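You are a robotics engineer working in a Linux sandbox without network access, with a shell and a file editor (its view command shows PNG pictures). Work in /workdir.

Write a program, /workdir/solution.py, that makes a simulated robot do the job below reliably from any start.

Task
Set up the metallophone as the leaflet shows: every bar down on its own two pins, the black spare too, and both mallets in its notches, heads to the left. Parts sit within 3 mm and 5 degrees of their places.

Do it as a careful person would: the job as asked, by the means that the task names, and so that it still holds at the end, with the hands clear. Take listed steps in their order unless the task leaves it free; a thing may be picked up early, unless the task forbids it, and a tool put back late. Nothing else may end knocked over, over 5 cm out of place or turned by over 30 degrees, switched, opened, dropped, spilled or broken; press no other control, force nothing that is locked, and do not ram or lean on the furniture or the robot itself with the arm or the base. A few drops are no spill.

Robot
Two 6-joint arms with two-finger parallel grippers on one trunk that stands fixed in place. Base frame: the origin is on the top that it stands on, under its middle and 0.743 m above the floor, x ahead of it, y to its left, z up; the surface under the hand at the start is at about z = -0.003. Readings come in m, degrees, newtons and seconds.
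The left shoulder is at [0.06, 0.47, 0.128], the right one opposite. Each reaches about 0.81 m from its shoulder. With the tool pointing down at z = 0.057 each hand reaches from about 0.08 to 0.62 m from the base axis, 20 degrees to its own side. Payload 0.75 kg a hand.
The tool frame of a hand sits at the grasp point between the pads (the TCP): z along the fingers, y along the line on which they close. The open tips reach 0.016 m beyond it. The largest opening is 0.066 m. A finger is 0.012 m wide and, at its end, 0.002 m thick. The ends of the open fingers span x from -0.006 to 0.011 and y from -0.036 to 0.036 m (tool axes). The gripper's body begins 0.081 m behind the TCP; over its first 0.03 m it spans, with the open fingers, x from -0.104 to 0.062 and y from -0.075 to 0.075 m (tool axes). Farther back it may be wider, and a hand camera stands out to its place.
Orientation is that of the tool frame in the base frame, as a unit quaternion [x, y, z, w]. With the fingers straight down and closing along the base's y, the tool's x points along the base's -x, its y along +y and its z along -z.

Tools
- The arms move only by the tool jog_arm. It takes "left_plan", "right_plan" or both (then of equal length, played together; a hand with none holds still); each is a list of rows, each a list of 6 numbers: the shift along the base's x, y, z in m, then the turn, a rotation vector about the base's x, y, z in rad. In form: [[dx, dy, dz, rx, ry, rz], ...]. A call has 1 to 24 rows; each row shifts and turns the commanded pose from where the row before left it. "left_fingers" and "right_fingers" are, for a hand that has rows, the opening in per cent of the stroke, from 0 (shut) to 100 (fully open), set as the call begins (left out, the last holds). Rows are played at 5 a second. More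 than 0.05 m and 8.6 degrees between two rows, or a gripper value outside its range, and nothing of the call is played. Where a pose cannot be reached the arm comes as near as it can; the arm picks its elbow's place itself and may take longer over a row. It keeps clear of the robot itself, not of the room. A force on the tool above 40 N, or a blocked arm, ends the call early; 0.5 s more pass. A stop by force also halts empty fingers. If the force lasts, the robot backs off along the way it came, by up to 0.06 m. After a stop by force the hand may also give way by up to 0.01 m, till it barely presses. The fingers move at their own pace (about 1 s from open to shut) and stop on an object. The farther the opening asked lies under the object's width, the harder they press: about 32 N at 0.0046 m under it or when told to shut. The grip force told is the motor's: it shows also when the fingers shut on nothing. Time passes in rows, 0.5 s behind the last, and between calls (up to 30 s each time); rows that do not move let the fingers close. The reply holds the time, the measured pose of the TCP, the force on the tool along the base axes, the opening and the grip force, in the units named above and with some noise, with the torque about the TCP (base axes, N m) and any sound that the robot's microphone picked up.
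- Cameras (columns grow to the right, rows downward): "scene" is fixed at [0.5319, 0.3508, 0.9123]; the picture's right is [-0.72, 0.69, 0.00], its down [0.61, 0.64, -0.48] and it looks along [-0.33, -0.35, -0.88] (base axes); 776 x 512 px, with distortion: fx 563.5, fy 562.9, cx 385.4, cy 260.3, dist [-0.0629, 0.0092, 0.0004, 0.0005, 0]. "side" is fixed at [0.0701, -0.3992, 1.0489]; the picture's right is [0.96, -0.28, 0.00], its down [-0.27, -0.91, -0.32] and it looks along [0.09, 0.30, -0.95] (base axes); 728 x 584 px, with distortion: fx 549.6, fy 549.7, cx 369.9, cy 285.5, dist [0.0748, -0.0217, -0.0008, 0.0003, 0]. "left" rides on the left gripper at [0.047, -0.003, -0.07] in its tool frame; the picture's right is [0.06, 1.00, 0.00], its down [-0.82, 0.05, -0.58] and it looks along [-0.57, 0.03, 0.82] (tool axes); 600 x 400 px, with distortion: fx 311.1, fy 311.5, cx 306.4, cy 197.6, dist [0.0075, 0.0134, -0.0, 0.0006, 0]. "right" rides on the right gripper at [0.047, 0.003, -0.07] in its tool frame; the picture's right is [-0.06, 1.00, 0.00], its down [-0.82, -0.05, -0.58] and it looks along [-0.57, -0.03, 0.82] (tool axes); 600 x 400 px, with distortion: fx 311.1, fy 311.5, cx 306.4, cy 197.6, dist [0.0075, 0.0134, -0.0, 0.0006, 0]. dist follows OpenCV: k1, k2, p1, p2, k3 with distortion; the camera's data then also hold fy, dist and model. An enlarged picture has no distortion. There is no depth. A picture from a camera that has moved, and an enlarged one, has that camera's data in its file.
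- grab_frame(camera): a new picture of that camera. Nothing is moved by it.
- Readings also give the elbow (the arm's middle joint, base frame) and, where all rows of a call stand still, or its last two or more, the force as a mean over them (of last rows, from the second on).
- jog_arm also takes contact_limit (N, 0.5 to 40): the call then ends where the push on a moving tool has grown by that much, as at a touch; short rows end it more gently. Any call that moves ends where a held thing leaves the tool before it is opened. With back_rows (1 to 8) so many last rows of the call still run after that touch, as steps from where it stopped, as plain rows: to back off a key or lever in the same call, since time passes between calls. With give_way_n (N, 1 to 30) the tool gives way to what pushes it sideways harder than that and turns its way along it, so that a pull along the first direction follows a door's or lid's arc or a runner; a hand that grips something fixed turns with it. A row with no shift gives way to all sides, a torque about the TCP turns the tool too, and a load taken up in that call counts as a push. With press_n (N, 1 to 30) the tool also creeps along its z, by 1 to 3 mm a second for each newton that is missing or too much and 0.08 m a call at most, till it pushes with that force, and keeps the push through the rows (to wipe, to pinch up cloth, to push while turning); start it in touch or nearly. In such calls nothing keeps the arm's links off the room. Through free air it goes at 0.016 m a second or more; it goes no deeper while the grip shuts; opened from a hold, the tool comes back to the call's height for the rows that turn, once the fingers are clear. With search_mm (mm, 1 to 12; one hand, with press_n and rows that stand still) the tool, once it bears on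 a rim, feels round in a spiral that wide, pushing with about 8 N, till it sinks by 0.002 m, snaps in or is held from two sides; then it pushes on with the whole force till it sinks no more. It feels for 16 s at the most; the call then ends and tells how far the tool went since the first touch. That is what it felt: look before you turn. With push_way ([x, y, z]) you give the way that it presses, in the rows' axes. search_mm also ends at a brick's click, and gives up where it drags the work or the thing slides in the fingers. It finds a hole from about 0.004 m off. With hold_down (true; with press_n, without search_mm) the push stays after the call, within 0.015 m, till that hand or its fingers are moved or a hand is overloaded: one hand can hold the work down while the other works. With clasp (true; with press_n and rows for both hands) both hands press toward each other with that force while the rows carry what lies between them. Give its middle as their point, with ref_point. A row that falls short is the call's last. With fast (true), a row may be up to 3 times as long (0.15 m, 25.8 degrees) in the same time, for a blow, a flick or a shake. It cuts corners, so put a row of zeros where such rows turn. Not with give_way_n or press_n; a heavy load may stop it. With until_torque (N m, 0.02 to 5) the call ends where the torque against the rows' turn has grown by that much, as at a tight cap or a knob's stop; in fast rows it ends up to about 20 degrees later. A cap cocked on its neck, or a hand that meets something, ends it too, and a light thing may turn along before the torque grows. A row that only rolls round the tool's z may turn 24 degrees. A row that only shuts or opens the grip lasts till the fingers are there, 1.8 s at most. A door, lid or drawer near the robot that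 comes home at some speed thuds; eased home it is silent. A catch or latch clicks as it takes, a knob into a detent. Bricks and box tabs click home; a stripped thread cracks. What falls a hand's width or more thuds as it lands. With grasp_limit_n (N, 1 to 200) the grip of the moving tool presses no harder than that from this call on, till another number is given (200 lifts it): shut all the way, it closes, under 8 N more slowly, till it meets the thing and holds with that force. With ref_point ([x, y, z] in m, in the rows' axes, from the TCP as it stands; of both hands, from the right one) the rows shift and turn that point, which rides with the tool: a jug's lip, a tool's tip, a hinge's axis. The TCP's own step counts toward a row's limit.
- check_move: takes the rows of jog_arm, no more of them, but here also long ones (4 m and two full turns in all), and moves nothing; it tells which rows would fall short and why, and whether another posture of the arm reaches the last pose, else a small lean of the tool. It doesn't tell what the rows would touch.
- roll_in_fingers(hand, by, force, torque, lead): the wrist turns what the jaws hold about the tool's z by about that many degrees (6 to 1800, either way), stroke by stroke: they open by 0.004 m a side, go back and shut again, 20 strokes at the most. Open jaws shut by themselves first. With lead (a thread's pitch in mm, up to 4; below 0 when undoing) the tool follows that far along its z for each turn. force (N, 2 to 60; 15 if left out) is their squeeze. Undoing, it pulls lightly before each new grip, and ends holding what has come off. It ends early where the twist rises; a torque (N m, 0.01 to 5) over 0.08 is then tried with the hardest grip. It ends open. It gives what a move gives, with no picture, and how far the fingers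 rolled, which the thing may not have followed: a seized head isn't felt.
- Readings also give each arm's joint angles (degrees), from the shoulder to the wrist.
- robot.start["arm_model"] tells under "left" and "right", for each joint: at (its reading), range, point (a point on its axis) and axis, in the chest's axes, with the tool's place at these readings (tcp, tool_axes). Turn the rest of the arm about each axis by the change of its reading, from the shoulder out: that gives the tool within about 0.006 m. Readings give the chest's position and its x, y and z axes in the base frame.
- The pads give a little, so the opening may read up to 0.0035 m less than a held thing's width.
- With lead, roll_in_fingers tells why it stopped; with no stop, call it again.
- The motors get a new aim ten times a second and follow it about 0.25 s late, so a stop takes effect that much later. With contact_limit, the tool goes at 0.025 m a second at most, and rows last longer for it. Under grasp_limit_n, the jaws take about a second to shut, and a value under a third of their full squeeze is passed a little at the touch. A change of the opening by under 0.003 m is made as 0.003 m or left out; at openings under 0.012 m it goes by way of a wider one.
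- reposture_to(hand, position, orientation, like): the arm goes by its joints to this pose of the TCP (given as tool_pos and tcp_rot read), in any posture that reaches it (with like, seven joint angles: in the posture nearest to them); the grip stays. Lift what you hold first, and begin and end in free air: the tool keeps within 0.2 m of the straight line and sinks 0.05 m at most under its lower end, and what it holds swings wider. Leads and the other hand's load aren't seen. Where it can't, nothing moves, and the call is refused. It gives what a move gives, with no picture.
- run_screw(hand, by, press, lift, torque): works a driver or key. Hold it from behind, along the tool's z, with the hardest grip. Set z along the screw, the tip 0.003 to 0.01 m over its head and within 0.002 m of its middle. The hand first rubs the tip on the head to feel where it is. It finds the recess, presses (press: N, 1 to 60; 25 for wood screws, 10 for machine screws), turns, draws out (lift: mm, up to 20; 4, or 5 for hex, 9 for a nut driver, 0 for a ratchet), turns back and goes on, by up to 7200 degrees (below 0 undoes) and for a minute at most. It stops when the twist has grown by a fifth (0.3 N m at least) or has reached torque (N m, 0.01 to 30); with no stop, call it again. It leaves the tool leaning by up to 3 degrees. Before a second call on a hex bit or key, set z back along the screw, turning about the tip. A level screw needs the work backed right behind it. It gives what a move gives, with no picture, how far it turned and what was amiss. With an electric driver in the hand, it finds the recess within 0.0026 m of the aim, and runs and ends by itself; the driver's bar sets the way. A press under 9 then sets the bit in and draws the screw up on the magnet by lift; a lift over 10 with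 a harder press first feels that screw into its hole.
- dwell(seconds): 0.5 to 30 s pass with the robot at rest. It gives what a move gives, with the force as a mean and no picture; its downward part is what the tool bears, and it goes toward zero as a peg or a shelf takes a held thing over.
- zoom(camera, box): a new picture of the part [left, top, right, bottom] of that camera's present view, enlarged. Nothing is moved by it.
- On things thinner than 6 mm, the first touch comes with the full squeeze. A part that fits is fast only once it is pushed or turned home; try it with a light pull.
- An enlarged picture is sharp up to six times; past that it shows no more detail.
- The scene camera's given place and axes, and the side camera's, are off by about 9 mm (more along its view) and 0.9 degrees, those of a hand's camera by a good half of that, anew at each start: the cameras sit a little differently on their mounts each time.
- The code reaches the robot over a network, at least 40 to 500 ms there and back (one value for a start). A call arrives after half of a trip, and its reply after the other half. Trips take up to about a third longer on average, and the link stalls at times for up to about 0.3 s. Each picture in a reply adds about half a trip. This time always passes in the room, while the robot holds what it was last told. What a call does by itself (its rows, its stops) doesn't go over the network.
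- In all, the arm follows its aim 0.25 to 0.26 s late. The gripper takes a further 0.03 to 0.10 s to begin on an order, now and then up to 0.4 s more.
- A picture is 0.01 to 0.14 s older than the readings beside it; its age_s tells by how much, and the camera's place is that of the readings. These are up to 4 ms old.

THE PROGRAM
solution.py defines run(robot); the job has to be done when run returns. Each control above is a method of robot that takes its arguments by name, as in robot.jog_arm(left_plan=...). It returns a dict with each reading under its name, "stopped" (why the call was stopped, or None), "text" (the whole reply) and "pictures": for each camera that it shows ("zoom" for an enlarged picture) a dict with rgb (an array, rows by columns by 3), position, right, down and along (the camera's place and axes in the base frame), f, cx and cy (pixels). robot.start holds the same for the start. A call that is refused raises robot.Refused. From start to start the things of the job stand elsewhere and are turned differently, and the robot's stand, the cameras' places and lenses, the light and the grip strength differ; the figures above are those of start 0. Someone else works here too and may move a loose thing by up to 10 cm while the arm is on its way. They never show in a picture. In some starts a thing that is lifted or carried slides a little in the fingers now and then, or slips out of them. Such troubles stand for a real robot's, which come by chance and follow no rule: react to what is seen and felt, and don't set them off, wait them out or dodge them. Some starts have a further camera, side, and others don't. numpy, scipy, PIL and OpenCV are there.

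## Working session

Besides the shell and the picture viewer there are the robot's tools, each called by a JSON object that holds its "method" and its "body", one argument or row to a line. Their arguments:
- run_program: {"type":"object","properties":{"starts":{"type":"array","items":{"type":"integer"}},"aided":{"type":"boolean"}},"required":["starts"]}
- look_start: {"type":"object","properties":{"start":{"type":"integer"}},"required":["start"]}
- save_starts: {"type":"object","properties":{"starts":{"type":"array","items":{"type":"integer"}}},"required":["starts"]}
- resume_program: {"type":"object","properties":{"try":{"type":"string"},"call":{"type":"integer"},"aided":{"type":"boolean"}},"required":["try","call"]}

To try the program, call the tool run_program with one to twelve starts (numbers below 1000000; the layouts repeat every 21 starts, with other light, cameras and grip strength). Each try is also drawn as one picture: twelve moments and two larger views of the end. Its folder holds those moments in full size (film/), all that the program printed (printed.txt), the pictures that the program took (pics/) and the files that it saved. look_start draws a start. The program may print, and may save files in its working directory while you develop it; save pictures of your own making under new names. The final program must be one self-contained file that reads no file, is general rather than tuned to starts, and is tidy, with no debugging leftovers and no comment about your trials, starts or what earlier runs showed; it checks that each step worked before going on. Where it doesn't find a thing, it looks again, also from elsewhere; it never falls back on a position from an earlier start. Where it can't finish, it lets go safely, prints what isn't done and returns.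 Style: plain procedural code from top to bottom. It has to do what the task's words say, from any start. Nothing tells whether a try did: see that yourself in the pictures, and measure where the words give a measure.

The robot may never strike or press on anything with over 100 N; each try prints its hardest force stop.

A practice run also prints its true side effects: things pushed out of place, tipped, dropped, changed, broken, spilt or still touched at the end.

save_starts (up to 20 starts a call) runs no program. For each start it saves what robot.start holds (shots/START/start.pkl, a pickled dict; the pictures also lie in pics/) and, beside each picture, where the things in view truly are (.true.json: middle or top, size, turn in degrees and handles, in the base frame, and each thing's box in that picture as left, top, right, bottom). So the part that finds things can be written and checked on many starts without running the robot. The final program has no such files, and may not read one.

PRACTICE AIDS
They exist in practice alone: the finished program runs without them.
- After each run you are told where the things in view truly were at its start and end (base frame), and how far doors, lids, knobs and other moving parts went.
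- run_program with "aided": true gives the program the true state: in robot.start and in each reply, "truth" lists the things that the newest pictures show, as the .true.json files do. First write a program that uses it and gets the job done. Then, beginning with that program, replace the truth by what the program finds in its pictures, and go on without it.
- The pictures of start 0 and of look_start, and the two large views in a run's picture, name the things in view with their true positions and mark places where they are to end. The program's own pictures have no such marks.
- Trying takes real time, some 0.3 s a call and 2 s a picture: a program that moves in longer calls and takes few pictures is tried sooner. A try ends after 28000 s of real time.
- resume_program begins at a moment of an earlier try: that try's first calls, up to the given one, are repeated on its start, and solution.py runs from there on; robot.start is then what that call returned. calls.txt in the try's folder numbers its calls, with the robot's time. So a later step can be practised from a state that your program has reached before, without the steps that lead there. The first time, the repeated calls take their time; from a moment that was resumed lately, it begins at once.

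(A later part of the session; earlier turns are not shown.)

```bash
cd /workdir && cat src/b_model.py src/c_track.py
```

```text
# ---------------------------------------------------------------- shapes of the things (sizes in mm)

COLOURS = {'red': (175, 35, 38), 'orange': (215, 105, 35), 'yellow': (205, 165, 35), 'green': (45, 125, 50),
           'teal': (35, 135, 135), 'blue': (35, 65, 150), 'purple': (95, 45, 135), 'black': (38, 38, 38),
           'wood': (165, 120, 75), 'felt': (95, 35, 36), 'pin': (24, 24, 24), 'table': (195, 185, 160),
           'shade': (105, 80, 55), 'ball': (30, 70, 150), 'stick': (205, 160, 105)}
GLOSSY = ['red', 'orange', 'yellow', 'green', 'teal', 'blue', 'purple', 'black', 'ball']
SCALE = list(zip(GLOSSY, 'CDEFGAB'))
PITCH, LONGEST, SHORTER, BAR_LINE = 27.0, 172.0, 6.5, 27.0
BAR_WIDTH, BAR_THICK, HOLE, NODE = 20.0, 5.0, 3.0, 0.276
BOARD, FELT, PIN_HEIGHT = 10.0, 42.7, 15.0
SPARE_SEAT, SPARE_LENGTH = (112.0, 104.0, 22.6), 114.0
NOTCH_BLOCKS, NOTCH_LINE, NOTCH_APART, NOTCH_FLOOR, NOTCH_TOP = (-75.0, 85.0), -88.5, 15.5, 24.0, 31.3
HEAD, STICK, STICK_END, HEAD_SEAT = 10.7, 3.35, 233.0, -110.0
FINGER = np.array([(13.5, 14.4, -13.4), (7.4, 1.9, 16.1), (7.4, 0.2, 16.1), (-2.3, 0.05, 15.8), (-15.8, 3.8, -21.4)]) * MM


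def solid(kind, centre, half, colour, trust=1.0, slant=0.0, taper=1.0):
    """A box, an upright rod, a lying stick, a ball or a hole; trust is the weight of its edges in a fit."""
    A = np.diag(np.asarray(half, float) * MM)
    A[1, 0] = slant * A[0, 0]
    if kind == 'stick':
        kind, A = 'rod', A[:, [2, 0, 1]]
    return SimpleNamespace(kind=kind, c=np.asarray(centre, float) * MM, A=A, colour=colour, trust=trust, taper=taper)


def block(x, y, half_x, half_y, foot, top, colour, trust, slant=0.0):
    return solid('box', (x, y, (foot + top) / 2), (half_x, half_y, (top - foot) / 2), colour, trust, slant)


def placed(shape, T, trust=1.0):
    return [SimpleNamespace(**{**vars(s), 'c': moved(T, s.c), 'A': T[:3, :3] @ s.A, 'trust': s.trust * trust}) for s in shape]


def distance_to(shape, points):
    """How far points are from the nearest solid of a shape; below 0 inside one."""
    best = np.full(points.shape[:-1], 1.0)
    for s in shape:
        if s.kind != 'hole':
            B = np.linalg.inv(s.A)
            beyond = (np.abs((points - s.c) @ B.T) - 1) / norm(B)
            best = np.minimum(best, norm(beyond.clip(0)) + beyond.max(-1).clip(None, 0))
    return best


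def bar_shape(colour, length):
    """A bar about its middle: x across it, y along it and toward the top of its letter."""
    half = np.array((BAR_WIDTH, length, BAR_THICK)) / 2
    holes = [solid('hole', (0, side * NODE * length, half[2]), (HOLE, HOLE, 2 * half[2]), colour, 2.5) for side in (-1, 1)]
    return [solid('box', (0, 0, 0), half, colour)] + holes


def mallet_shape():
    """A mallet about the middle of its head, the stick along y."""
    return [solid('ball', (0, 0, 0), (HEAD, HEAD, HEAD), 'ball', 2.0),
            solid('stick', (0, (STICK_END + HEAD) / 2, 0), (STICK, (STICK_END - HEAD) / 2, STICK), 'stick', 0.15)]


def pin_shape(x, y, foot):
    return [solid('rod', (x, y, foot + 5.75), (1.8, 1.8, 5.75), 'pin'),
            solid('rod', (x, y, foot + PIN_HEIGHT - 1.75), (1.8, 1.8, 1.75), 'pin', taper=0.45)]


def frame_shape():
    """The frame over the middle of its foot: x from the long bars to the short ones, y away from the player."""
    parts = [block(0, 0, 189.7, 117.7, 0, BOARD, 'wood', 0.4)]
    for side in (-1, 1):
        y, slant = BAR_LINE + side * NODE * (LONGEST - 6 * SHORTER), -side * NODE * SHORTER / PITCH
        parts += [block(0, y, 180, 6, BOARD, FELT - 2.7, 'wood', 0, slant),
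                  block(0, y, 180, 4.85, FELT - 2.7, FELT, 'felt', 1, slant),
                  block(side * 176, BAR_LINE, 5, 36.7 - side * 11.7, BOARD, 38, 'wood', 0)]
        for x in PITCH * np.arange(-6, 7):
            parts += pin_shape(x, y + slant * x, FELT)
        x, y, top = np.add(SPARE_SEAT, (side * NODE * SPARE_LENGTH, 0, 0))
        parts += [block(x, y, 5.7, 9.7, BOARD, top, 'felt', 0.7)] + pin_shape(x, y, top)
    for x in NOTCH_BLOCKS:
        parts.append(block(x, NOTCH_LINE, 4.85, 28.25, BOARD, NOTCH_FLOOR, 'wood', 0.5))
        for y, half in ((0, 11.25), (-24.2, 4.05), (24.2, 4.05)):
            parts.append(block(x, NOTCH_LINE + y, 4.85, half, NOTCH_FLOOR, NOTCH_TOP, 'wood', 0.5))
    return parts


def finger_outline(width):
    """The edges by which the hand's camera sees the two fingers, in the tool's axes."""
    parts = []
    for side in (-1, 1):
        points = (FINGER + (0, width / 2, 0)) * (1, side, 1)
        for a, b, out in zip(points, points[1:], ((1, 0, 1), (1, 0, 1), (0, -side, 0), (0, -side, 0))):
            A = np.array([out, np.cross(out, b - a), (b - a) / 2]).T
            parts.append(SimpleNamespace(kind='line', c=(a + b) / 2, A=A, colour='pin', trust=1.0, taper=1.0))
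    return parts


def on_axis(*places):
    return np.array([(0, y, 0) for y in places]) * MM


def make_part(name, seat, **facts):
    """A part lies along its y. Its keys are the points that must meet the seat, which takes it from the height entry.

    play is how far across and along a seated part may seem to be from the middle of its seat.
    """
    return SimpleNamespace(name=name, seat=seat, T=None, score=0.0, rest=None, ruled_out=[], missed=[], goes=0, **facts)


def make_bar(name, colour, letter, length, seat, yaw):
    return make_part(name, flat(*np.add(seat, (0, 0, BAR_THICK / 2)) * MM, yaw), is_bar=True, colour=colour, letter=letter,
                     length=length * MM, width=BAR_WIDTH * MM, thick=BAR_THICK * MM, belly=BAR_THICK / 2 * MM,
                     shape=bar_shape(colour, length), play=(2.6 * MM, 2.6 * MM),
                     ends=on_axis(-length / 2, length / 2), keys=on_axis(-NODE * length, NODE * length), entry=PIN_HEIGHT * MM)


def make_mallet(name, side):
    seat = flat(*np.array((HEAD_SEAT, NOTCH_LINE + side * NOTCH_APART, NOTCH_FLOOR + STICK)) * MM, -np.pi / 2)
    return make_part(name, seat, is_bar=False, width=2 * STICK * MM, thick=2 * STICK * MM, belly=HEAD * MM, shape=mallet_shape(),
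                     ends=on_axis(-HEAD, STICK_END), keys=on_axis(*np.subtract(NOTCH_BLOCKS, HEAD_SEAT)),
                     entry=(NOTCH_TOP - NOTCH_FLOOR) * MM, play=(2.7 * MM, 0.02))


def leaflet_steps():
    """The parts in the leaflet's order, each with its seat in the frame's axes."""
    parts = [make_bar('spare black bar', 'black', 'F#', SPARE_LENGTH, SPARE_SEAT, -np.pi / 2)]
    for k in range(13):
        colour, letter = SCALE[k % 7]
        name = ('long ' if k < 7 else 'short ') + colour + ' bar'
        parts.append(make_bar(name, colour, letter, LONGEST - k * SHORTER, ((k - 6) * PITCH, BAR_LINE, FELT + 0.3), 0.0))
    return parts + [make_mallet('first mallet', 1), make_mallet('second mallet', -1)]


# ---------------------------------------------------------------- fitting shapes to a picture

OPPONENT = np.array([[0.2, 0.2, 0.2], [0.707, -0.707, 0.0], [0.408, 0.408, -0.816]], np.float32)
PALER = np.float32(0.58 * np.eye(3) + 0.14)
BOX_EDGES = np.array([np.roll([[[0, 0, 1], [a, 0, 0], [0, b, 0]]], k, axis=2)[0]
                      for k in range(3) for a in (-1, 1) for b in (-1, 1)], float)


def tone(rgb):
    """Brightness and two hue axes; differences of these don't depend on exposure or colour cast."""
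    return np.log(np.asarray(rgb, np.float32) + 14) @ OPPONENT.T


def view_of(picture):
    """A picture with its camera; pale holds the tones of its colours mixed with grey, in which grain shows less."""
    R = Rotation.from_matrix(np.array([picture['right'], picture['down'], picture['along']]).T).as_matrix()
    rgb = np.asarray(picture['rgb'], np.float32)
    return SimpleNamespace(T=pose(picture['position'], R), rgb=rgb, tone=tone(rgb), pale=tone(rgb @ PALER),
                           f=np.array([picture['f'], picture.get('fy', picture['f'])]),
                           centre=np.array([picture['cx'], picture['cy']]),
                           dist=np.array(picture.get('dist', np.zeros(5))), size=np.array(rgb.shape[1::-1]),
                           hidden=np.zeros(rgb.shape[:2], np.uint8))


def project(view, points):
    """Pixels of points given in the camera's axes."""
    depth = np.maximum(points[..., 2], 0.005)
    x, y = np.clip(points[..., 0] / depth, -2, 2), np.clip(points[..., 1] / depth, -2, 2)
    k1, k2, p1, p2, k3, fx, fy, cx, cy = np.r_[view.dist, view.f, view.centre].tolist()
    r2 = np.minimum(x * x + y * y, 2.0)
    gain = 1 + r2 * (k1 + r2 * (k2 + r2 * k3)) + 2 * (p1 * y + p2 * x)
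    return np.stack([(x * gain + p2 * r2) * fx + cx, (y * gain + p1 * r2) * fy + cy], -1)


def sample(image, pixels):
    """An image's values at an array of pixels with two or more dimensions."""
    grid = pixels.reshape(pixels.shape[0], -1, 2).astype(np.float32)
    values = cv2.remap(image, grid, None, cv2.INTER_LINEAR, borderMode=cv2.BORDER_REPLICATE)
    return values.reshape(pixels.shape[:-1] + image.shape[2:])


def in_sight(view, pixels, margin=3):
    (width, height), x, y = view.size, pixels[..., 0], pixels[..., 1]
    inside = (x > margin) & (y > margin) & (x < width - 1 - margin) & (y < height - 1 - margin)
    return inside & (view.hidden[(y * inside + 0.5).astype(int), (x * inside + 0.5).astype(int)] == 0)


def outline(s):
    """The edges of a solid given in the camera's axes: rows of start, end, outward way, and whether it is a crease."""
    if s.kind == 'box':
        along, one, two = (BOX_EDGES[:, k] @ s.A.T for k in range(3))
        middle = s.c + one + two
        normals = [unit(BOX_EDGES[:, k] @ np.linalg.inv(s.A)) for k in (1, 2)]
        front = [dot(n, unit(middle)) < -0.02 for n in normals]
        out = np.where(front[0][:, None], two, one)
        keep = front[0] | front[1]
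        return (middle - along)[keep], (middle + along)[keep], unit(out)[keep], (front[0] & front[1])[keep]
    radius, axis = norm(s.A[:, 0]), s.A[:, 2]
    if s.kind == 'line':
        return (s.c - axis)[None], (s.c + axis)[None], unit(s.A.T[:1]), np.zeros(1, bool)
    if s.kind == 'rod':
        across = unit(np.cross(axis, s.c))
        out = np.array([across, -across])
        return s.c - axis + out * radius, s.c + axis + out * radius * s.taper, out, np.zeros(2, bool)
    if s.kind == 'ball':
        a = unit(np.cross(s.c, [0.3, 1, 0]))
        b = unit(np.cross(s.c, a))
        radius /= np.sqrt(max(1 - (radius / norm(s.c)) ** 2, 0.1))
    else:
        a, b = unit(s.A[:, 0]), unit(s.A[:, 1])
    angle = np.linspace(0, 2 * np.pi, 17)[:, None]
    ring = np.cos(angle) * a + np.sin(angle) * b
    out = unit(ring[1:] + ring[:-1]) * (1 if s.kind == 'ball' else -1)
    ring = s.c + ring * radius * 1.015
    start, end = ring[:-1], ring[1:]
    if s.kind == 'hole':
        lower = (start + end) / 2 - axis
        shows = norm(lower * (s.c @ axis / (lower @ axis))[:, None] - s.c) < 0.75 * radius
        start, end, out = np.r_[start, start[shows] - axis], np.r_[end, end[shows] - axis], np.r_[out, out[shows]]
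    return start, end, out, np.zeros(len(out), bool)


def first_hit(solids, rays, skip):
    """For rays from the camera: the solid that each meets first (-1 for none), and at what multiple of its length."""
    best, which = np.full(len(rays), np.inf), np.full(len(rays), -1)
    for k, s in enumerate(solids):
        if s.kind in ('hole', 'line'):
            continue
        B = np.linalg.inv(s.A * ([0.85, 0.85, 1] if s.kind == 'rod' else 0.8 if s.kind == 'ball' else 1))
        origin, way = -B @ s.c[:, None], B @ rays.T + 1e-12
        a, b = (-1 - origin) / way, (1 - origin) / way
        near, far = np.minimum(a, b).max(0), np.maximum(a, b).min(0)
        hit = (near < far) & (near > 0) & (near < best) & (skip != k)
        for hole in solids[k + 1:k + 3]:
            if hole.kind == 'hole':
                hit[hit] = norm(rays[hit] * near[hit, None] - hole.c) > norm(hole.A[:, 0])
        best[hit], which[hit] = near[hit], k
    return which, best


def edge_points(view, T, shape, others, ground):
    """Points on the visible edges of a shape at T (camera's axes), with the change of tone expected across each."""
    solids = placed(shape, T) + list(others)
    rows = []
    for k, s in enumerate(solids[:len(shape)]):
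        if s.trust > 0 and not (s.kind == 'hole' and s.A[:, 2] @ s.c > 0):
            edges = outline(s)
            rows.append(np.c_[edges + (np.full(len(edges[0]), k),)])
    rows = np.concatenate(rows)
    start, end = rows[:, 0:3], rows[:, 3:6]
    span = norm(end - start) * view.f[0] / np.maximum((start[:, 2] + end[:, 2]) / 2, 0.06) / 5
    count = np.clip(np.round(span), 1, 150).astype(int)
    index = np.repeat(np.arange(len(rows)), count)
    share = (np.arange(len(index)) - np.repeat(np.cumsum(count) - count, count) + 0.5) / count[index]
    points = start[index] + share[:, None] * (end - start)[index]
    pixels = project(view, points)
    keep = in_sight(view, pixels) & (points[:, 2] > 0.02)
    points, pixels, index = points[keep], pixels[keep], index[keep]
    along, out, crease, owner = unit(end - start)[index], rows[index, 6:9], rows[index, 9] > 0, rows[index, 10].astype(int)
    tangent = project(view, points + along * MM) - pixels
    normal = unit(tangent[:, ::-1] * [1, -1])
    normal *= np.sign(np.sum(normal * (project(view, points + out * MM) - pixels), 1) + 1e-12)[:, None]
    step = np.c_[normal * points[:, 2:] / view.f * 1.5, np.zeros(len(points))]
    is_hole = np.array([s.kind == 'hole' for s in solids])[owner]
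    skip = np.where(is_hole, np.where(np.array([s.kind == 'box' for s in solids])[owner - 1], owner - 1, owner - 2), owner)
    _, inner = first_hit(solids, points - step, skip)
    behind, outer = first_hit(solids, points + step, skip)
    tones = tone([COLOURS[s.colour] for s in solids] + [COLOURS[ground]])
    change = tones[behind] - tones[owner]
    free = is_hole | np.array([s.colour == 'stick' for s in solids])[owner]
    glossy = np.array([s.colour in GLOSSY for s in solids])[owner]
    plain = ~free & (crease | (norm(change) < 0.05))
    weight = np.array([s.trust for s in solids])[owner] * np.clip(span / count, 0.2, 1)[index]
    slack = 1 - 1.5 * MM / norm(points)
    keep = (inner > slack) & (outer > 1 - 4 * MM / norm(points)) & (norm(tangent) > 0.15 * view.f[0] * MM / points[:, 2])
    keep &= ~plain | (np.array([s.colour == 'wood' for s in solids])[owner])
    change[plain] = [1, 0, 0]
    return SimpleNamespace(points=points[keep], pixels=pixels[keep], normal=normal[keep], change=unit(change[keep]),
                           plain=plain[keep], anyhow=np.float32(np.where(free, 0.8, 0.5 * glossy)[keep]),
                           long=norm(end - start)[index][keep] > 0.05, weight=(weight * np.where(plain, 0.4, 1))[keep], owner=owner[keep])


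def some_of(edges, chosen):
    return SimpleNamespace(**{key: value[chosen] for key, value in vars(edges).items()})


def agreement(steps, edges):
    """How well tone steps (points, ..., 3) match those expected; a crease may step either way, some edges anyhow."""
    shape = (-1,) + (1,) * (steps.ndim - 2)
    size, along = norm(steps), dot(steps, edges.change.reshape(shape + (3,)))
    along = np.where(edges.plain.reshape(shape), np.abs(along), np.maximum(along, 0))
    return np.maximum(edges.anyhow.reshape(shape) * size, along * along / (size + 1e-6))


def find_edges(view, edges, reach):
    """For each edge point: how far along its normal the matching edge lies in the picture, and how clear it is.

    Tones tell which edge it is; the plain pixel values tell where, since blur doesn't shift their steepest place.
    """
    offsets = np.arange(-reach - 2, reach + 2.01, 0.5)
    line = edges.pixels[:, None] + offsets[:, None] * edges.normal[:, None]
    side = edges.normal[:, None, ::-1] * [1, -1]
    profile = sum(sample(view.rgb, line + k * side) for k in (-1.5, -0.5, 0.5, 1.5)) / 4
    profile = (profile[:, :-2] + profile[:, 1:-1] + profile[:, 2:]) / 3
    steps = tone(profile[:, 4:]) - tone(profile[:, :-4])
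    match, offsets = agreement(steps, edges), offsets[3:-3]
    steep = match * norm(profile[:, 4:] - profile[:, :-4]) / (norm(steps) + 1e-6)
    peak = (steep[:, 1:-1] >= steep[:, 2:]) & (steep[:, 1:-1] > steep[:, :-2])
    merit = peak * np.sqrt(match[:, 1:-1]) * np.exp(-0.5 * (offsets[1:-1] / reach) ** 2)
    at, row = merit.argmax(1) + 1, np.arange(len(match))
    before, top, after = steep[row, at - 1], steep[row, at], steep[row, at + 1]
    fine = np.clip(0.25 * (before - after) / np.minimum(before - 2 * top + after, -1e-9), -0.25, 0.25)
    return offsets[at] + fine, np.clip((match[row, at] - 0.015) / 0.06, 0, 1) * (merit.max(1) > 0)


def edge_slopes(view, T, edges):
    """How far each edge point goes along its normal (pixels) for a twist of the shape in its own axes."""
    x, y, z = edges.points.T
    n = edges.normal * view.f
    pull = np.c_[n[:, 0] / z, n[:, 1] / z, -(n[:, 0] * x + n[:, 1] * y) / z ** 2] @ T[:3, :3]
    return np.c_[pull, np.cross(moved(inv(T), edges.points), pull)]


def search_pose(view, T, cov, edges, widest):
    """Tries many poses around T, narrowing in on the one at which the picture supports these edges best."""
    if len(edges.points) < 8:
        return T
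    random = np.random.default_rng(0)
    edges = some_of(edges, random.permutation(len(edges.points))[:260])
    local = moved(inv(T), edges.points)
    pivot = pose(local.mean(0))
    prior = carry(inv(pivot)) @ cov @ carry(inv(pivot)).T
    slopes, local, stiff = edge_slopes(view, T @ pivot, edges), local - local.mean(0), np.linalg.inv(prior)
    trials = random.multivariate_normal(np.zeros(6), prior * 1.5, min(900000 // len(local), 9000))
    trials[0] = 0
    blur = np.clip(np.sqrt(np.mean(np.sum(slopes @ prior * slopes, 1))) / 4, 1.2, widest)
    while True:
        soft = cv2.GaussianBlur(view.tone, (0, 0), blur * 0.7)
        R = T[:3, :3] @ turn(trials[:, 3:])
        points = (local @ R.reshape(-1, 3).T).reshape(len(local), -1, 3) + moved(T @ pivot, trials[:, :3])
        pixels, step = project(view, np.float32(points)), np.float32(edges.normal[:, None] * blur)
        match = agreement(sample(soft, pixels + step) - sample(soft, pixels - step), edges)
        match = np.where(in_sight(view, pixels, 0), match / (match + 0.1), 0.15)
        score = edges.weight @ match / edges.weight.sum() - 0.002 * np.sum(trials @ stiff * trials, 1)
        best = trials[np.argsort(-score)[:30]]
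        if blur < 1.2:
            return T @ pivot @ twist(best[0]) @ inv(pivot)
        blur *= 0.7
        near = np.linalg.inv(slopes.T @ slopes / len(slopes) / (1.5 * blur) ** 2 + stiff * 4)
        trials = np.r_[best, np.repeat(best, 30, 0) + random.multivariate_normal(np.zeros(6), near, 900)]


def refine_pose(view, T, T0, cov, edges_at):
    """Draws a shape from T onto the nearest edges. support is the share of them that show, off the way from T0 in sigmas."""
    stiff = np.linalg.inv(cov)
    for reach in (4.0, 3.0, 2.0, 2.0):
        edges = edges_at(T)
        if len(edges.points) < 8:
            return SimpleNamespace(T=T0, support=0.0, count=0, off=0.0)
        gap, clear = find_edges(view, edges, reach)
        slopes, so_far, d = edge_slopes(view, T, edges), twist_of(inv(T0) @ T), np.zeros(6)
        for _ in range(4):
            weight = edges.weight * clear / (1 + ((gap - slopes @ d) / (0.3 * reach)) ** 2) ** 2
            d = np.linalg.solve((slopes.T * weight) @ slopes + stiff, (slopes.T * weight) @ gap - stiff @ so_far)
        T = T @ twist(d)
    good, firm, so_far = clear * (np.abs(gap - slopes @ d) < 1.2), edges.weight * ~edges.plain, twist_of(inv(T0) @ T)
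    return SimpleNamespace(T=T, support=firm @ good / (firm.sum() + 1e-9), count=firm @ good, edges=edges, good=good,
                           off=np.sqrt(so_far @ stiff @ so_far), lines=slopes[edges.long])


def merit_of(fit):
    return fit.support - 0.002 * fit.off ** 2


def fit_pose(view, T0, shape, cov, others=(), ground='table'):
    """Fits a shape expected at T0 (camera's axes) with covariance cov (its own axes) to the edges in a picture.

    A second search keeps the long edges where the first one has put them and looks for the small features alone.
    """
    def edges_at(T):
        return edge_points(view, T, shape, others, ground)

    first = refine_pose(view, search_pose(view, T0, cov, edges_at(T0), 5.0), T0, cov, edges_at)
    if first.count < 8:
        return first
    held = first.lines.T @ first.lines / max(len(first.lines), 1) / 0.8 ** 2
    left = np.linalg.inv(held + np.linalg.inv(cov))
    T = T0 @ twist(left @ held @ twist_of(inv(T0) @ first.T))
    edges = edges_at(T)
    second = refine_pose(view, search_pose(view, T, left * 1.5, some_of(edges, ~edges.long), 2.4), T0, cov, edges_at)
    return max(first, second, key=merit_of)


def hide_fingers(view, mount, width):
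    """Marks the part of a hand's picture that its fingers and their carriages cover."""
    view.hidden[:] = 0
    for side in (-1, 1):
        outer, inner = FINGER[1] + 2.2 * (FINGER[0] - FINGER[1]), FINGER[3] + 1.8 * (FINGER[4] - FINGER[3])
        finger = np.vstack([outer, FINGER[1:4], inner])
        carriage = np.array([(x, y, z) for x, z in ((27, -41), (0, -55), (22, -55), (0, -80)) for y in (8, 60)]) * MM
        for points in (finger, carriage):
            pixels = project(view, moved(inv(mount), (points + (0, width / 2, 0)) * (1, side, 1)))
            cv2.fillConvexPoly(view.hidden, cv2.convexHull(np.round(pixels).astype(np.int32)), 1)
    view.hidden = cv2.dilate(view.hidden, np.ones((9, 9), np.uint8))
```

```bash
cd /workdir && cat src/e_find.py src/z_debug.py; cat build.py sm.sh; ls; cat src/x_drop.py 2>/dev/null || cat x_drop.py
```

```text
# ---------------------------------------------------------------- finding the things in a picture

HUES = {'red': 3, 'orange': 24, 'yellow': 47, 'green': 120, 'teal': 183, 'blue': 224, 'purple': 268}
TABLE = np.array([[-0.15, -0.68], [0.78, 0.68]])


def top_view(view, tones, area, height, step):
    """A level plane as seen from above: three channels of tone and one that is 1 where the picture shows it."""
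    x, y = (np.arange(low, high, step) for low, high in np.transpose(area))
    points = moved(inv(view.T), np.stack(np.broadcast_arrays(x[None], y[:, None], height), -1)).astype(np.float32)
    pixels = project(view, points)
    seen = in_sight(view, pixels) & (points[..., 2] > 0.4 * norm(points))
    image = np.dstack([sample(cv2.GaussianBlur(tones, (0, 0), 0.6), pixels), seen.astype(np.float32)])
    return SimpleNamespace(image=image, corner=np.asarray(area[0]), step=step, height=height)


def strips(top, centres, yaws, across, along):
    """The top view on a grid (mm) about each of many places; the axes are place, along, across, channel."""
    side, way = np.c_[np.cos(yaws), np.sin(yaws)], np.c_[-np.sin(yaws), np.cos(yaws)]
    offsets = way[:, None, None] * np.reshape(along, (-1, 1, 1)) + side[:, None, None] * np.reshape(across, (-1, 1))
    return sample(top.image, (centres[:, None, None] + offsets * MM - top.corner) / top.step)


def apart(places, scores, distance, count):
    """Indices of the best places that lie at least some distance from each other."""
    order, kept = np.argsort(-scores), []
    while len(order) and len(kept) < count:
        kept.append(order[0])
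        order = order[norm(places[order] - places[order[0]]) > distance]
    return np.array(kept, int)


def bar_signs(top, centres, yaws, along):
    """Row by row along supposed bars: both sides show, an end shows, a hole or letter shows; and the tone there."""
    grid = strips(top, centres, yaws, (-17, -13, -7.2, 0, 7.2, 13, 17), along)
    far_left, near_left, left, middle, right, near_right, far_right = np.moveaxis(grid[..., :3], 2, 0)
    sides = np.minimum(np.maximum(norm(left - near_left), norm(left - far_left)),
                       np.maximum(norm(right - near_right), norm(right - far_right))) - norm(left - right)
    end = np.minimum(*(norm(np.roll(line, 2, 1) - np.roll(line, -2, 1)) for line in (left, right))) - 0.04
    peak = (end.clip(0) / cv2.dilate(end.clip(0.01), np.ones((1, 7), np.uint8))) ** 2
    inside = (left + right) / 2
    spot = norm(middle - inside) - norm(left - right) / 2 - 0.03
    signs = np.stack([np.clip(sides / 0.15, 0, 1), np.clip(end / 0.15, 0, 1) * peak, np.clip(spot / 0.1, 0, 1)], -1)
    seen = grid[:, :, 1:-1, 3].min(2) > 0.99
    return np.where(seen[..., None], signs, np.float32([0.45, 0.05, 0.05])), inside, seen


def bar_pattern(length, along):
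    """Weights of those signs for a bar of this length (mm)."""
    reach = np.abs(along)
    ends, holes, letter = np.abs(reach - length / 2), np.abs(reach - NODE * length), reach < 5
    bare = (reach < length / 2 - 6) & (reach > 10)
    parts = [(0, 0.4, reach < length / 2), (0, -0.1, (reach > length / 2 + 3) & (ends < 14)), (1, 0.3, ends < 1.6),
             (1, -0.8, bare), (2, 0.2, holes < 1.6), (2, 0.15, letter), (2, -0.4, bare & (holes > 6))]
    weights = np.zeros((len(along), 3), np.float32)
    for channel, weight, rows in parts:
        weights[:, channel] += weight * rows / rows.sum()
    return weights


def colour_misfit(tones, colour, white):
    """0 where a pale tone is that of a bar of this colour, rising to 1 where it can't be."""
    rgb = ((np.exp(tones @ np.linalg.inv(OPPONENT.T)) - 14) @ np.linalg.inv(PALER)).clip(1) / white
    hue, strength, bright = cv2.cvtColor(rgb[None].astype(np.float32), cv2.COLOR_RGB2HSV)[0].T
    if colour == 'black':
        return np.clip((strength - 0.3) / 0.25, 0, 1) + np.clip((bright - 0.6) / 0.3, 0, 1)
    off = np.abs((hue - HUES[colour] + 180) % 360 - 180) / (7 if HUES[colour] < 60 else 13)
    return np.clip(0.08 * off ** 2, 0, 1) + np.clip((0.3 - strength) / 0.15, 0, 1)


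def white_of(view):
    """The colour of the light, taken from the pale parts of a picture."""
    pixels = view.rgb[::4, ::4].reshape(-1, 3).astype(float) + 1
    pale = pixels[pixels.min(1) >= np.percentile(pixels.min(1), 88)].mean(0)
    return pale.mean() * (pale / pale.mean()) ** 0.5


def letter_way(view, T, bar):
    """Above 0 if the bar's letter stands as T has it, below 0 if it stands on its head, 0 if it can't be read."""
    x, y = np.meshgrid(np.arange(-8, 8.1, 0.5), np.arange(9, -9.1, -0.5))
    pixels = project(view, moved(inv(view.T) @ T, np.stack([x, y, x * 0 + BAR_THICK / 2], -1) * MM))
    patch = sample(view.pale, pixels)
    ink = norm(patch - np.median(patch[[0, -1]], (0, 1)))
    if not in_sight(view, pixels[4:-4, 4:-4]).all() or ink.max() < 0.1:
        return 0.0
    drawn = cv2.putText(np.zeros((120, 220), np.uint8), bar.letter, (15, 100), cv2.FONT_HERSHEY_SIMPLEX, 3.5, 255, 13)
    crops = []
    for image in (ink, drawn):
        left, high, wide, tall = cv2.boundingRect((image > 0.5 * image.max()).astype(np.uint8))
        crop = cv2.resize(image[high:high + tall, left:left + wide].astype(np.float32), (12, 12), interpolation=cv2.INTER_AREA)
        crops.append((crop - crop[::-1, ::-1]).ravel())
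    return float(unit(crops[0]) @ unit(crops[1]))


def find_bars(view, area, bars, height):
    """Where each of these bars seems to lie within an area of the table: a list of (bar, pose, score)."""
    top = top_view(view, view.pale, area, height, 1.25 * MM)
    smooth = cv2.GaussianBlur(top.image[..., :3], (0, 0), 0.8)
    dx, dy = (cv2.Sobel(smooth, cv2.CV_32F, *order) / 8 for order in ((1, 0), (0, 1)))
    twice = [cv2.GaussianBlur(part.sum(2), (0, 0), 3) for part in (2 * dx * dy, dx * dx - dy * dy)]
    edges = cv2.Canny(np.int16(dx * 1000), np.int16(dy * 1000), 15, 30, L2gradient=True)
    at = np.argwhere((edges > 0) & (top.image[..., 3] > 0))
    if len(at) < 30:
        return []
    row, column = at[np.random.default_rng(0).permutation(len(at))[:min(len(at) // 2, 15000)]].T
    yaws = np.tile(np.arctan2(*twice)[row, column] / 2, 2)
    centres = np.tile(np.c_[column, row] * top.step + top.corner, (2, 1))
    centres += np.c_[np.cos(yaws), np.sin(yaws)] * np.repeat([1, -1], len(row))[:, None] * BAR_WIDTH / 2 * MM
    signs, inside, seen = bar_signs(top, centres, yaws, np.linspace(-33, 33, 10))
    white, tones = white_of(view), np.median(inside, 1)
    uneven = np.median(norm(inside - tones[:, None]), 1)
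    best = []
    for colour in {bar.colour for bar in bars}:
        merit = signs[..., 0].mean(1) - 4 * uneven - colour_misfit(tones, colour, white) - 0.3 * (1 - seen.mean(1))
        best += [k for k in apart(centres, merit, 0.018, 14) if merit[k] > 0.1]
    if not best:
        return []
    best = np.unique(best)
    shift, swing = (part.ravel() for part in np.meshgrid(np.array([-1.5, 0, 1.5]) * MM, np.arange(-4, 4.1, 1.6) * DEG))
    yaws = (yaws[best, None] + swing).ravel()
    centres = np.repeat(centres[best], len(shift), 0) + np.c_[np.cos(yaws), np.sin(yaws)] * np.tile(shift, len(best))[:, None]
    along = np.arange(-170, 170.1, 1.25)
    signs, inside, seen = bar_signs(top, centres, yaws, along)
    found = []
    for bar in bars:
        middles = along[np.abs(along) < min(bar.length / MM / 2, 70)]
        patterns = np.array([bar_pattern(bar.length / MM, along - middle).ravel() for middle in middles])
        scores = signs.reshape(len(signs), -1) @ patterns.T
        middle = middles[scores.argmax(1)]
        rows = np.rint((middle[:, None] + np.linspace(-0.43, 0.43, 14) * bar.length / MM - along[0]) / 1.25).astype(int)
        rows = (np.arange(len(rows))[:, None], rows)
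        tones = np.ma.median(np.ma.masked_array(inside[rows], np.repeat(~seen[rows][..., None], 3, 2)), 1).filled(0)
        scores = scores.max(1) - 0.5 * colour_misfit(tones, bar.colour, white)
        places = centres + np.c_[-np.sin(yaws), np.cos(yaws)] * middle[:, None] * MM
        for k in apart(places, scores, 0.02, 2):
            found.append((bar, flat(*places[k], height - BAR_THICK / 2 * MM, yaws[k]), scores[k]))
    return best_claims(found, 0.015)


def best_claims(found, distance):
    """Of (thing, pose, score) entries, the best choice that has no thing twice and no two things in one place."""
    places, things, claims = [], [], {}
    for thing, T, score in sorted(found, key=lambda entry: -entry[2]):
        if score > 0.3:
            near = [k for k, (other, place) in enumerate(places) if gap_between(T, other, place) < distance]
            places += [] if near else [(thing, T)]
            things += [] if thing.name in things else [thing.name]
            claims.setdefault((near[0] if near else len(places) - 1, things.index(thing.name)), (thing, T, score))
    worth = np.zeros((len(places), len(things)))
    for key, (_, _, score) in claims.items():
        worth[key] = score - 0.3
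    return [claims[key] for key in zip(*linear_sum_assignment(-worth)) if key in claims]


def gap_between(T, other, place):
    """How far a pose is from the core of a thing that lies at some place."""
    x, y, _ = moved(inv(place), T[:3, 3])
    return np.hypot(x, max(abs(y) - 0.3 * other.length, 0) if other.is_bar else y)


def find_mallets(view, area, mallets, height):
    """Where mallets seem to lie, each a blue ball with a stick on it: a list of (mallet, pose, score)."""
    top, blueness = top_view(view, view.tone, area, height, 1.25 * MM), np.float32([0, -0.25, -1])
    blue = np.clip(top.image[..., :3] @ blueness, -0.15, 0.3) * top.image[..., 3]
    blob = cv2.GaussianBlur(blue, (0, 0), 5) - cv2.GaussianBlur(blue, (0, 0), 10)
    peaks = np.argwhere((blob == cv2.dilate(blob, np.ones((11, 11), np.uint8))) & (blob > 0.05))
    found, yaws = [], np.arange(0, 360, 0.75) * DEG
    circle = np.c_[np.cos(yaws), np.sin(yaws), 0 * yaws][::12]
    for row, column in peaks[np.argsort(-blob[tuple(peaks.T)])[:16]]:
        centre = np.array([column, row]) * top.step + top.corner
        head = moved(inv(view.T), [*centre, height])
        facing = circle @ turn(np.cross(UP, unit(head))).T
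        rings = sample(view.tone, project(view, head + np.reshape([3, 7, 15, 19], (4, 1, 1)) * MM * facing))
        rings = np.clip(rings @ blueness / 0.15, 0, 1).mean(1)
        roundness = rings[:2].mean() - rings[2:].mean()
        if roundness < 0.6:
            continue
        grid = strips(top, np.tile(centre, (len(yaws), 1)), yaws, np.arange(-10, 10.1, 2), np.arange(22, 225, 7))
        line = grid[:, :, 3:8, :3]
        one, two = line - grid[:, :, 0:5, :3], line - grid[:, :, 6:11, :3]
        ridge = np.clip(np.sqrt(np.sum(one * two, -1).clip(0)) / 0.08, 0, 1)
        ridge *= (norm(line - np.median(line, 1, keepdims=True)) < 0.2) & (line[..., 2] > 0.15)
        ridge *= line[..., 0] > np.percentile(view.tone[::4, ::4, 0], 90) - 0.35
        merit = np.where(grid[:, :, 3:8, 3] > 0.99, ridge, 0.35).mean(1)
        k, shift = np.unravel_index(merit.argmax(), merit.shape)
        T = flat(*centre, height, yaws[k]) @ pose(((shift - 2) * MM, 0, 0))
        found += [(mallet, T, merit[k, shift] * min(1, roundness + 0.1)) for mallet in mallets]
    return best_claims(found, 0.012)


def find_frame(view, area, shape):
    """The frame's pose and the fit that backs it, or None."""
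    step, size, redness = 2.5 * MM, 180, np.float32([-0.15, 1, -0.4])
    top = top_view(view, view.tone, np.add(area, [[-size / 2 * step], [size / 2 * step]]), FELT * MM, step)

    def detail(image):
        return np.clip(cv2.GaussianBlur(image, (0, 0), 1) - cv2.GaussianBlur(image, (0, 0), 4), -0.1, 0.1)

    drawn = np.full((size, size), tone(COLOURS['wood']) @ redness, np.float32)
    for s in sorted((s for s in shape if s.kind == 'box'), key=lambda s: s.c[2]):
        corners = (s.c + np.array([(1, 1, 1), (1, -1, 1), (-1, -1, 1), (-1, 1, 1)]) @ s.A.T)[:, :2] / step + size / 2
        cv2.fillConvexPoly(drawn, np.int32(corners * 16), float(tone(COLOURS[s.colour]) @ redness), shift=4)
    seen = cv2.erode(top.image[..., 3], np.ones((5, 5), np.uint8))
    image, drawn, places, scores = detail(top.image[..., :3] @ redness) * seen, detail(drawn), [], []
    for yaw in np.arange(0, 360, 2.5):
        pattern = cv2.warpAffine(drawn, cv2.getRotationMatrix2D((size / 2, size / 2), -yaw, 1), (size, size))
        _, score, _, at = cv2.minMaxLoc(cv2.matchTemplate(image, pattern, cv2.TM_CCORR))
        places.append([*(np.add(at, size / 2) * step + top.corner), 0.1 * np.cos(yaw * DEG), 0.1 * np.sin(yaw * DEG)])
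        scores.append(score)
    places, fits = np.array(places), []
    for x, y, cos, sin in places[apart(places, np.array(scores), 0.012, 4)]:
        T = flat(x, y, 0, np.arctan2(sin, cos))
        fits.append(fit_pose(view, inv(view.T) @ T, shape, doubt([9, 3, 5], [1.5, 1.5, 1.2], pose((0, 0.027, 0.04)))))
    fit = max(fits, key=lambda fit: fit.support * fit.count)
    return fit if fit.support > 0.5 and fit.count > 40 else None


# ---- development hooks
import pickle, sys, traceback, time as _time
np.set_printoptions(suppress=True, linewidth=200, precision=1)
DBG = SimpleNamespace(trace=None, fits=[], moves=[], pics=0, calls=0, t=0.0, job=None, depth=0, truth=[], t0=_time.time())
def tr(*a):
    print('%4d %6.1f' % (DBG.calls, DBG.t), ' ' * DBG.depth, *a, file=DBG.trace, flush=True)
class Spy:
    def __init__(self, robot): self.r = robot; self.start = robot.start; self.Refused = robot.Refused
    def __getattr__(self, name):
        def call(**kw):
            out = getattr(self.r, name)(**kw); DBG.calls += 1; DBG.t = out.get('time', DBG.t)
            for p in out.get('pictures', {}).values(): DBG.pics += 1; p['n'] = DBG.calls
            if name == 'jog_arm':
                DBG.moves.append((DBG.calls, kw, {k: v for k, v in out.items() if k not in ('pictures', 'text', 'truth')}))
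                if out['stopped'] or 'out of reach' in out['text']: tr('!!', out['stopped'], [v for k, v in out.items() if 'reach' in k])
                extra = [k for k in out if 'sound' in k or 'heard' in k]
                if extra: tr('SOUND', [(k, out[k]) for k in extra])
            if 'truth' in out: DBG.truth.append((DBG.calls, out['truth']))
            return out
        return call
_view_of = view_of
def view_of(p):
    v = _view_of(p); v.n = p.get('n', 0); return v
_fit_pose = fit_pose
def fit_pose(view, T0, shape, cov, others=(), ground='table'):
    f = _fit_pose(view, T0, shape, cov, others, ground)
    what = 'fingers' if shape[0].kind == 'line' else 'frame' if len(shape) > 9 else shape[0].colour
    slim = lambda S: [(s.kind, s.c.astype(np.float32), s.A.astype(np.float32), s.colour, s.trust, s.taper) for s in S]
    DBG.fits.append(dict(n=view.n, what=what, T0=T0, T=f.T.copy(), cov=cov, shape=slim(shape), others=slim(others), ground=ground, VT=view.T.copy(),
                         hidden=cv2.imencode('.png', view.hidden)[1], support=f.support, count=f.count, off=f.off, caller=sys._getframe(2).f_code.co_name))
    d = twist_of(inv(T0) @ f.T)
    back = ' '.join('%.1f' % f.good[f.edges.owner == k].mean() for k in range(len(shape)) if (f.edges.owner == k).any()) if len(shape) < 4 and f.count else ''
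    tr('fit#%d %s sup %.2f n %d off %.1f' % (len(DBG.fits) - 1, what, f.support, f.count, f.off), d[:3] / MM, d[3:] / DEG, back)
    return f
def _wrap(name, after=None, before=None):
    inner = globals()[name]
    def outer(*a, **k):
        if before is not False: tr(name, *([before(*a, **k)] if before else []))
        DBG.depth += before is not False
        try: out = inner(*a, **k)
        finally: DBG.depth -= before is not False
        if after: after(out, *a, **k)
        return out
    globals()[name] = outer
def _res(tag):
    def after(out, arm, T, *a, **k):
        d = step_between(T, tool_pose(arm)); tr(tag, arm.name[0], T[:3, 3] / MM, 'left', d[:3] / MM, d[3:] / DEG, 'w %.1f' % (arm.width / MM))
    return after
_wrap('go', _res('go'), False); _wrap('come_down', _res('down'), False); _wrap('travel', _res('travel'), False)
_wrap('misfit', lambda o, *a: tr('misfit %.2f' % (o[0] / MM), o[1] / MM), False)
_wrap('plan_move', lambda m, job, part: tr('plan', m.arm.name, 'cost %.1f way %d place %.0f open %.0f lean %.0f' % (m.cost, m.way, m.place / MM, m.opening / MM, np.degrees(np.arccos(min(1, -m.grip[2, 2])))), 'seat' if m.seating else 'RELAY'), False)
_wrap('spot', lambda o, job, view, area, part, h: tr('spot h %.0f' % (h / MM), ' '.join('%s:%.2f' % (t.name[0] + '-' + t.name.split()[1], s) for t, T, s in o)), False)
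_wrap('calibrate', lambda o, job, arm: tr('mount', twist_of(arm.mount @ inv(arm.told_mount))[:3] / MM, 'offset', arm.offset / DEG))
_wrap('inspect', lambda o, job, part, m: tr('at', part.T[:3, 3] / MM, 'yaw %.1f tilt %.1f' % (yaw_of(part.T) / DEG, np.degrees(np.arcsin(part.T[2, 1]))), 'SEATED' if part.rest is not None else ''))
_wrap('note_seat', lambda o, job, part, T: tr('seat?', part.name, o, ((moved(inv(job.frame @ part.seat) @ T, part.keys) - part.keys) / MM).ravel()), False)
_wrap('worth', lambda o, *a: tr('worth %.2f' % o), False)
_wrap('slip_in', lambda o, *a: tr('slip_in', o), False)
_wrap('sight_again', lambda o, job, arm, part: tr('tip', moved(inv(part.T) @ tool_pose(arm), TIP) / MM, o), False)
_wrap('sight_load', lambda o, job, arm, *a: tr('grip', moved(inv(arm.grip), TIP) / MM, 'w %.1f' % (arm.width / MM)), False)
for _n in ('grasp', 'deliver', 'seat_load', 'lay_down', 'let_go', 'put_back', 'locate_frame', 'search', 'review'): _wrap(_n)
DBG.states = {}
RESUME = None
def _keep(job, part=None):
    DBG.job = job
    if all(a.held is None for a in job.arms):
        DBG.states[DBG.calls] = pickle.dumps(dict(job={k: getattr(job, k) for k in ('frame', 'frame_in_doubt')},
            parts=[{k: getattr(p, k) for k in ('T', 'score', 'rest', 'ruled_out', 'missed')} for p in job.parts],
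            arms=[{k: getattr(a, k) for k in ('offset', 'side', 'mount', 'told_mount', 'joints', 'width', 'parked', 'adrift')} for a in job.arms]))
    return '======== ' + part.name if part else ''
_wrap('advance', None, _keep); _wrap('centre', None, _keep); _wrap('stand_clear', None, _keep)
_Setback_init = Setback.__init__
LIMIT = 6
def _count(self, *a):
    tr('SETBACK', *a); _Setback_init(self, *a); DBG.setbacks = getattr(DBG, 'setbacks', 0) + 1
    if DBG.setbacks > LIMIT: raise KeyboardInterrupt
Setback.__init__ = _count
ONLY = None
_set_up = set_up
def set_up(job, part):
    if RESUME and not DBG.job:
        DBG.job = job; state = pickle.loads(RESUME['state']); vars(job).update(state['job']); DBG.calls = DBG.first = RESUME['call']
        for things, facts in ((job.parts, state['parts']), (job.arms, state['arms'])):
            for thing, fact in zip(things, facts): vars(thing).update(fact)
        for arm in job.arms: arm.finger_fits = [0] * 3
    if ONLY is None or job.parts.index(part) in ONLY: _set_up(job, part)
_run = run
def run(robot):
    DBG.trace = open('trace.txt', 'w')
    spy = Spy(robot)
    if RESUME:
        spy.start = RESUME['start']
        for p in spy.start['pictures'].values(): p['rgb'] = np.zeros(p['rgb'], np.uint8)
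    DBG.start = {**{k: v for k, v in spy.start.items() if k != 'truth'}, 'pictures': {c: {**p, 'rgb': np.shape(p['rgb'])} for c, p in spy.start['pictures'].items()}}
    try: _run(spy)
    except KeyboardInterrupt: print('cut short by the setback limit')
    except Exception: traceback.print_exc(file=sys.stdout); raise
    finally:
        print('setbacks', getattr(DBG, 'setbacks', 0), 'calls', DBG.calls, 'pics', DBG.pics, 'robot time %.0f real %.0f' % (DBG.t, _time.time() - DBG.t0))
        job = DBG.job
        state = job and dict(frame=job.frame, mounts=[a.mount for a in job.arms], offsets=[a.offset for a in job.arms], rest=[p.rest for p in job.parts])
        pickle.dump(dict(fits=DBG.fits, moves=DBG.moves, state=state, truth=DBG.truth, states=DBG.states, start=DBG.start, first=getattr(DBG, 'first', 0), last=DBG.calls), open('log.pkl', 'wb'))
import glob,sys
s=''.join(open(f).read() for f in sorted(glob.glob('/workdir/src/[a-y]_*.py')))
if len(sys.argv)>1 and sys.argv[1]=='debug':
    d=open('/workdir/src/z_debug.py').read()
    if len(sys.argv)>2: d=d.replace('ONLY = None','ONLY = '+sys.argv[2])
    if len(sys.argv)>3: d=d.replace('LIMIT = 6','LIMIT = '+sys.argv[3])
    if len(sys.argv)>4:
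        import pickle,base64,zlib
        run,call=sys.argv[4].split('@'); L=pickle.load(open(glob.glob(f'/workdir/runs/{run}*/log.pkl')[0],'rb'))
        blob=base64.b64encode(zlib.compress(pickle.dumps(dict(call=int(call),state=L['states'][int(call)],start=L['start']))))
        d=d.replace('RESUME = None','import base64, zlib; RESUME = pickle.loads(zlib.decompress(base64.b64decode(%r)))'%blob)
    import os
    if os.environ.get('EXTRA'): d+=open(os.environ['EXTRA']).read()
    s+=d
compile(s,'solution.py','exec'); open('/workdir/solution.py','w').write(s); print(len(s.splitlines()),'lines')
#!/bin/bash
# one line per go; RUN or RUN:start
for d in /workdir/runs/${1%%:*}_start$( [[ $1 == *:* ]] && echo ${1##*:} || echo '*' ); do echo "== $(basename $d)"
grep -E "========|SETBACK|SEATED|  plan | review|locate_frame|search|put_back|slip_in|turn_over" $d/trace.txt | sed 's/  */ /g' | awk '{ if ($3=="centre") {printf "\n%s CENTRE %s:", $1,$5} else if ($3=="advance") {printf "\n%s %s %s:", $1,$5,$6} else if ($3=="plan") {printf " %s%s%s", toupper(substr($4,1,1)), ($8==1?"+":"-"), ($NF=="RELAY"?">":"")} else if ($3=="SETBACK") {printf " [%s", $1; for(i=5;i<=NF&&i<=18;i++) printf " %s",$i; printf "]"} else if ($NF=="SEATED") printf " OK"; else if ($3=="slip_in") printf " in%s", substr($4,1,1); else printf " %s",$3 }' | if [ -z "$2" ]; then grep -v -E '^[0-9]+ [a-z]+ [a-z]+:( locate_frame)?( search)?( [LR][+-]>?){2,3}( inT OK)?$'; else cat; fi; done
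ba.py
build.py
camfix18.npy
dev.py
dr.py
ds.py
ed.py
err12.pkl
exp1.py
exp2.py
explib.py
m0.png
m1.png
mont.py
o1.txt
o2.txt
old
pics
runs
shots
sm.sh
solution.py
src
start0
t1.py
t10.py
t11.py
t12.py
t13.py
t14.py
t15.py
t16.py
t17.py
t18.py
t19.py
t2.py
t20.py
t21.py
t22.py
t23.py
t24.py
t25.py
t3.py
t30.py
t31.py
t32.py
t33.py
t34.py
t35.py
t36.py
t37.py
t38.py
t4.py
t40.py
t41.py
t42.py
t43.py
t44.py
t45.py
t46.py
t47.py
t48.py
t49.py
t5.py
t6.py
t7.py
t8.py
t9.py
tab.py
tr.sh
tri.py
truecams.pkl
vw.py
x_drop.py

_play_rows = play_rows
DBG.rng = None; DBG.dropped = {}
def play_rows(arm, rows, settle, opening=None):
    if DBG.rng is None: DBG.rng = np.random.default_rng(int(abs(arm.told_mount[0, 3] + arm.joints.sum()) * 1e6) + SEED)
    if arm.held is not None and sys._getframe(1).f_code.co_name == 'travel' and arm.held.name not in DBG.dropped and len(rows) > 6:
        DBG.dropped[arm.held.name] = 1
        if DBG.rng.random() < CHANCE or arm.held.name == 'short blue bar':
            k = int(DBG.rng.integers(1, len(rows) - 3))
            _play_rows(arm, rows[:k], 0); tr('DROP', arm.held.name, tool_pose(arm)[:3, 3] / MM)
            jog(arm, rows[k:k + 4], arm.held.width + 0.004); jog(arm, np.zeros((2, 6)), 0.0); arm.side = np.zeros(6)
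            DBG.setbacks = getattr(DBG, 'setbacks', 0) - 1
            raise Setback('the DROP')
    _play_rows(arm, rows, settle, opening)
SEED, CHANCE = 0, 0.5
_advance2 = advance
def advance(job, part):
    if part.goes > 6: part.goes = 20; return
    _advance2(job, part)
```

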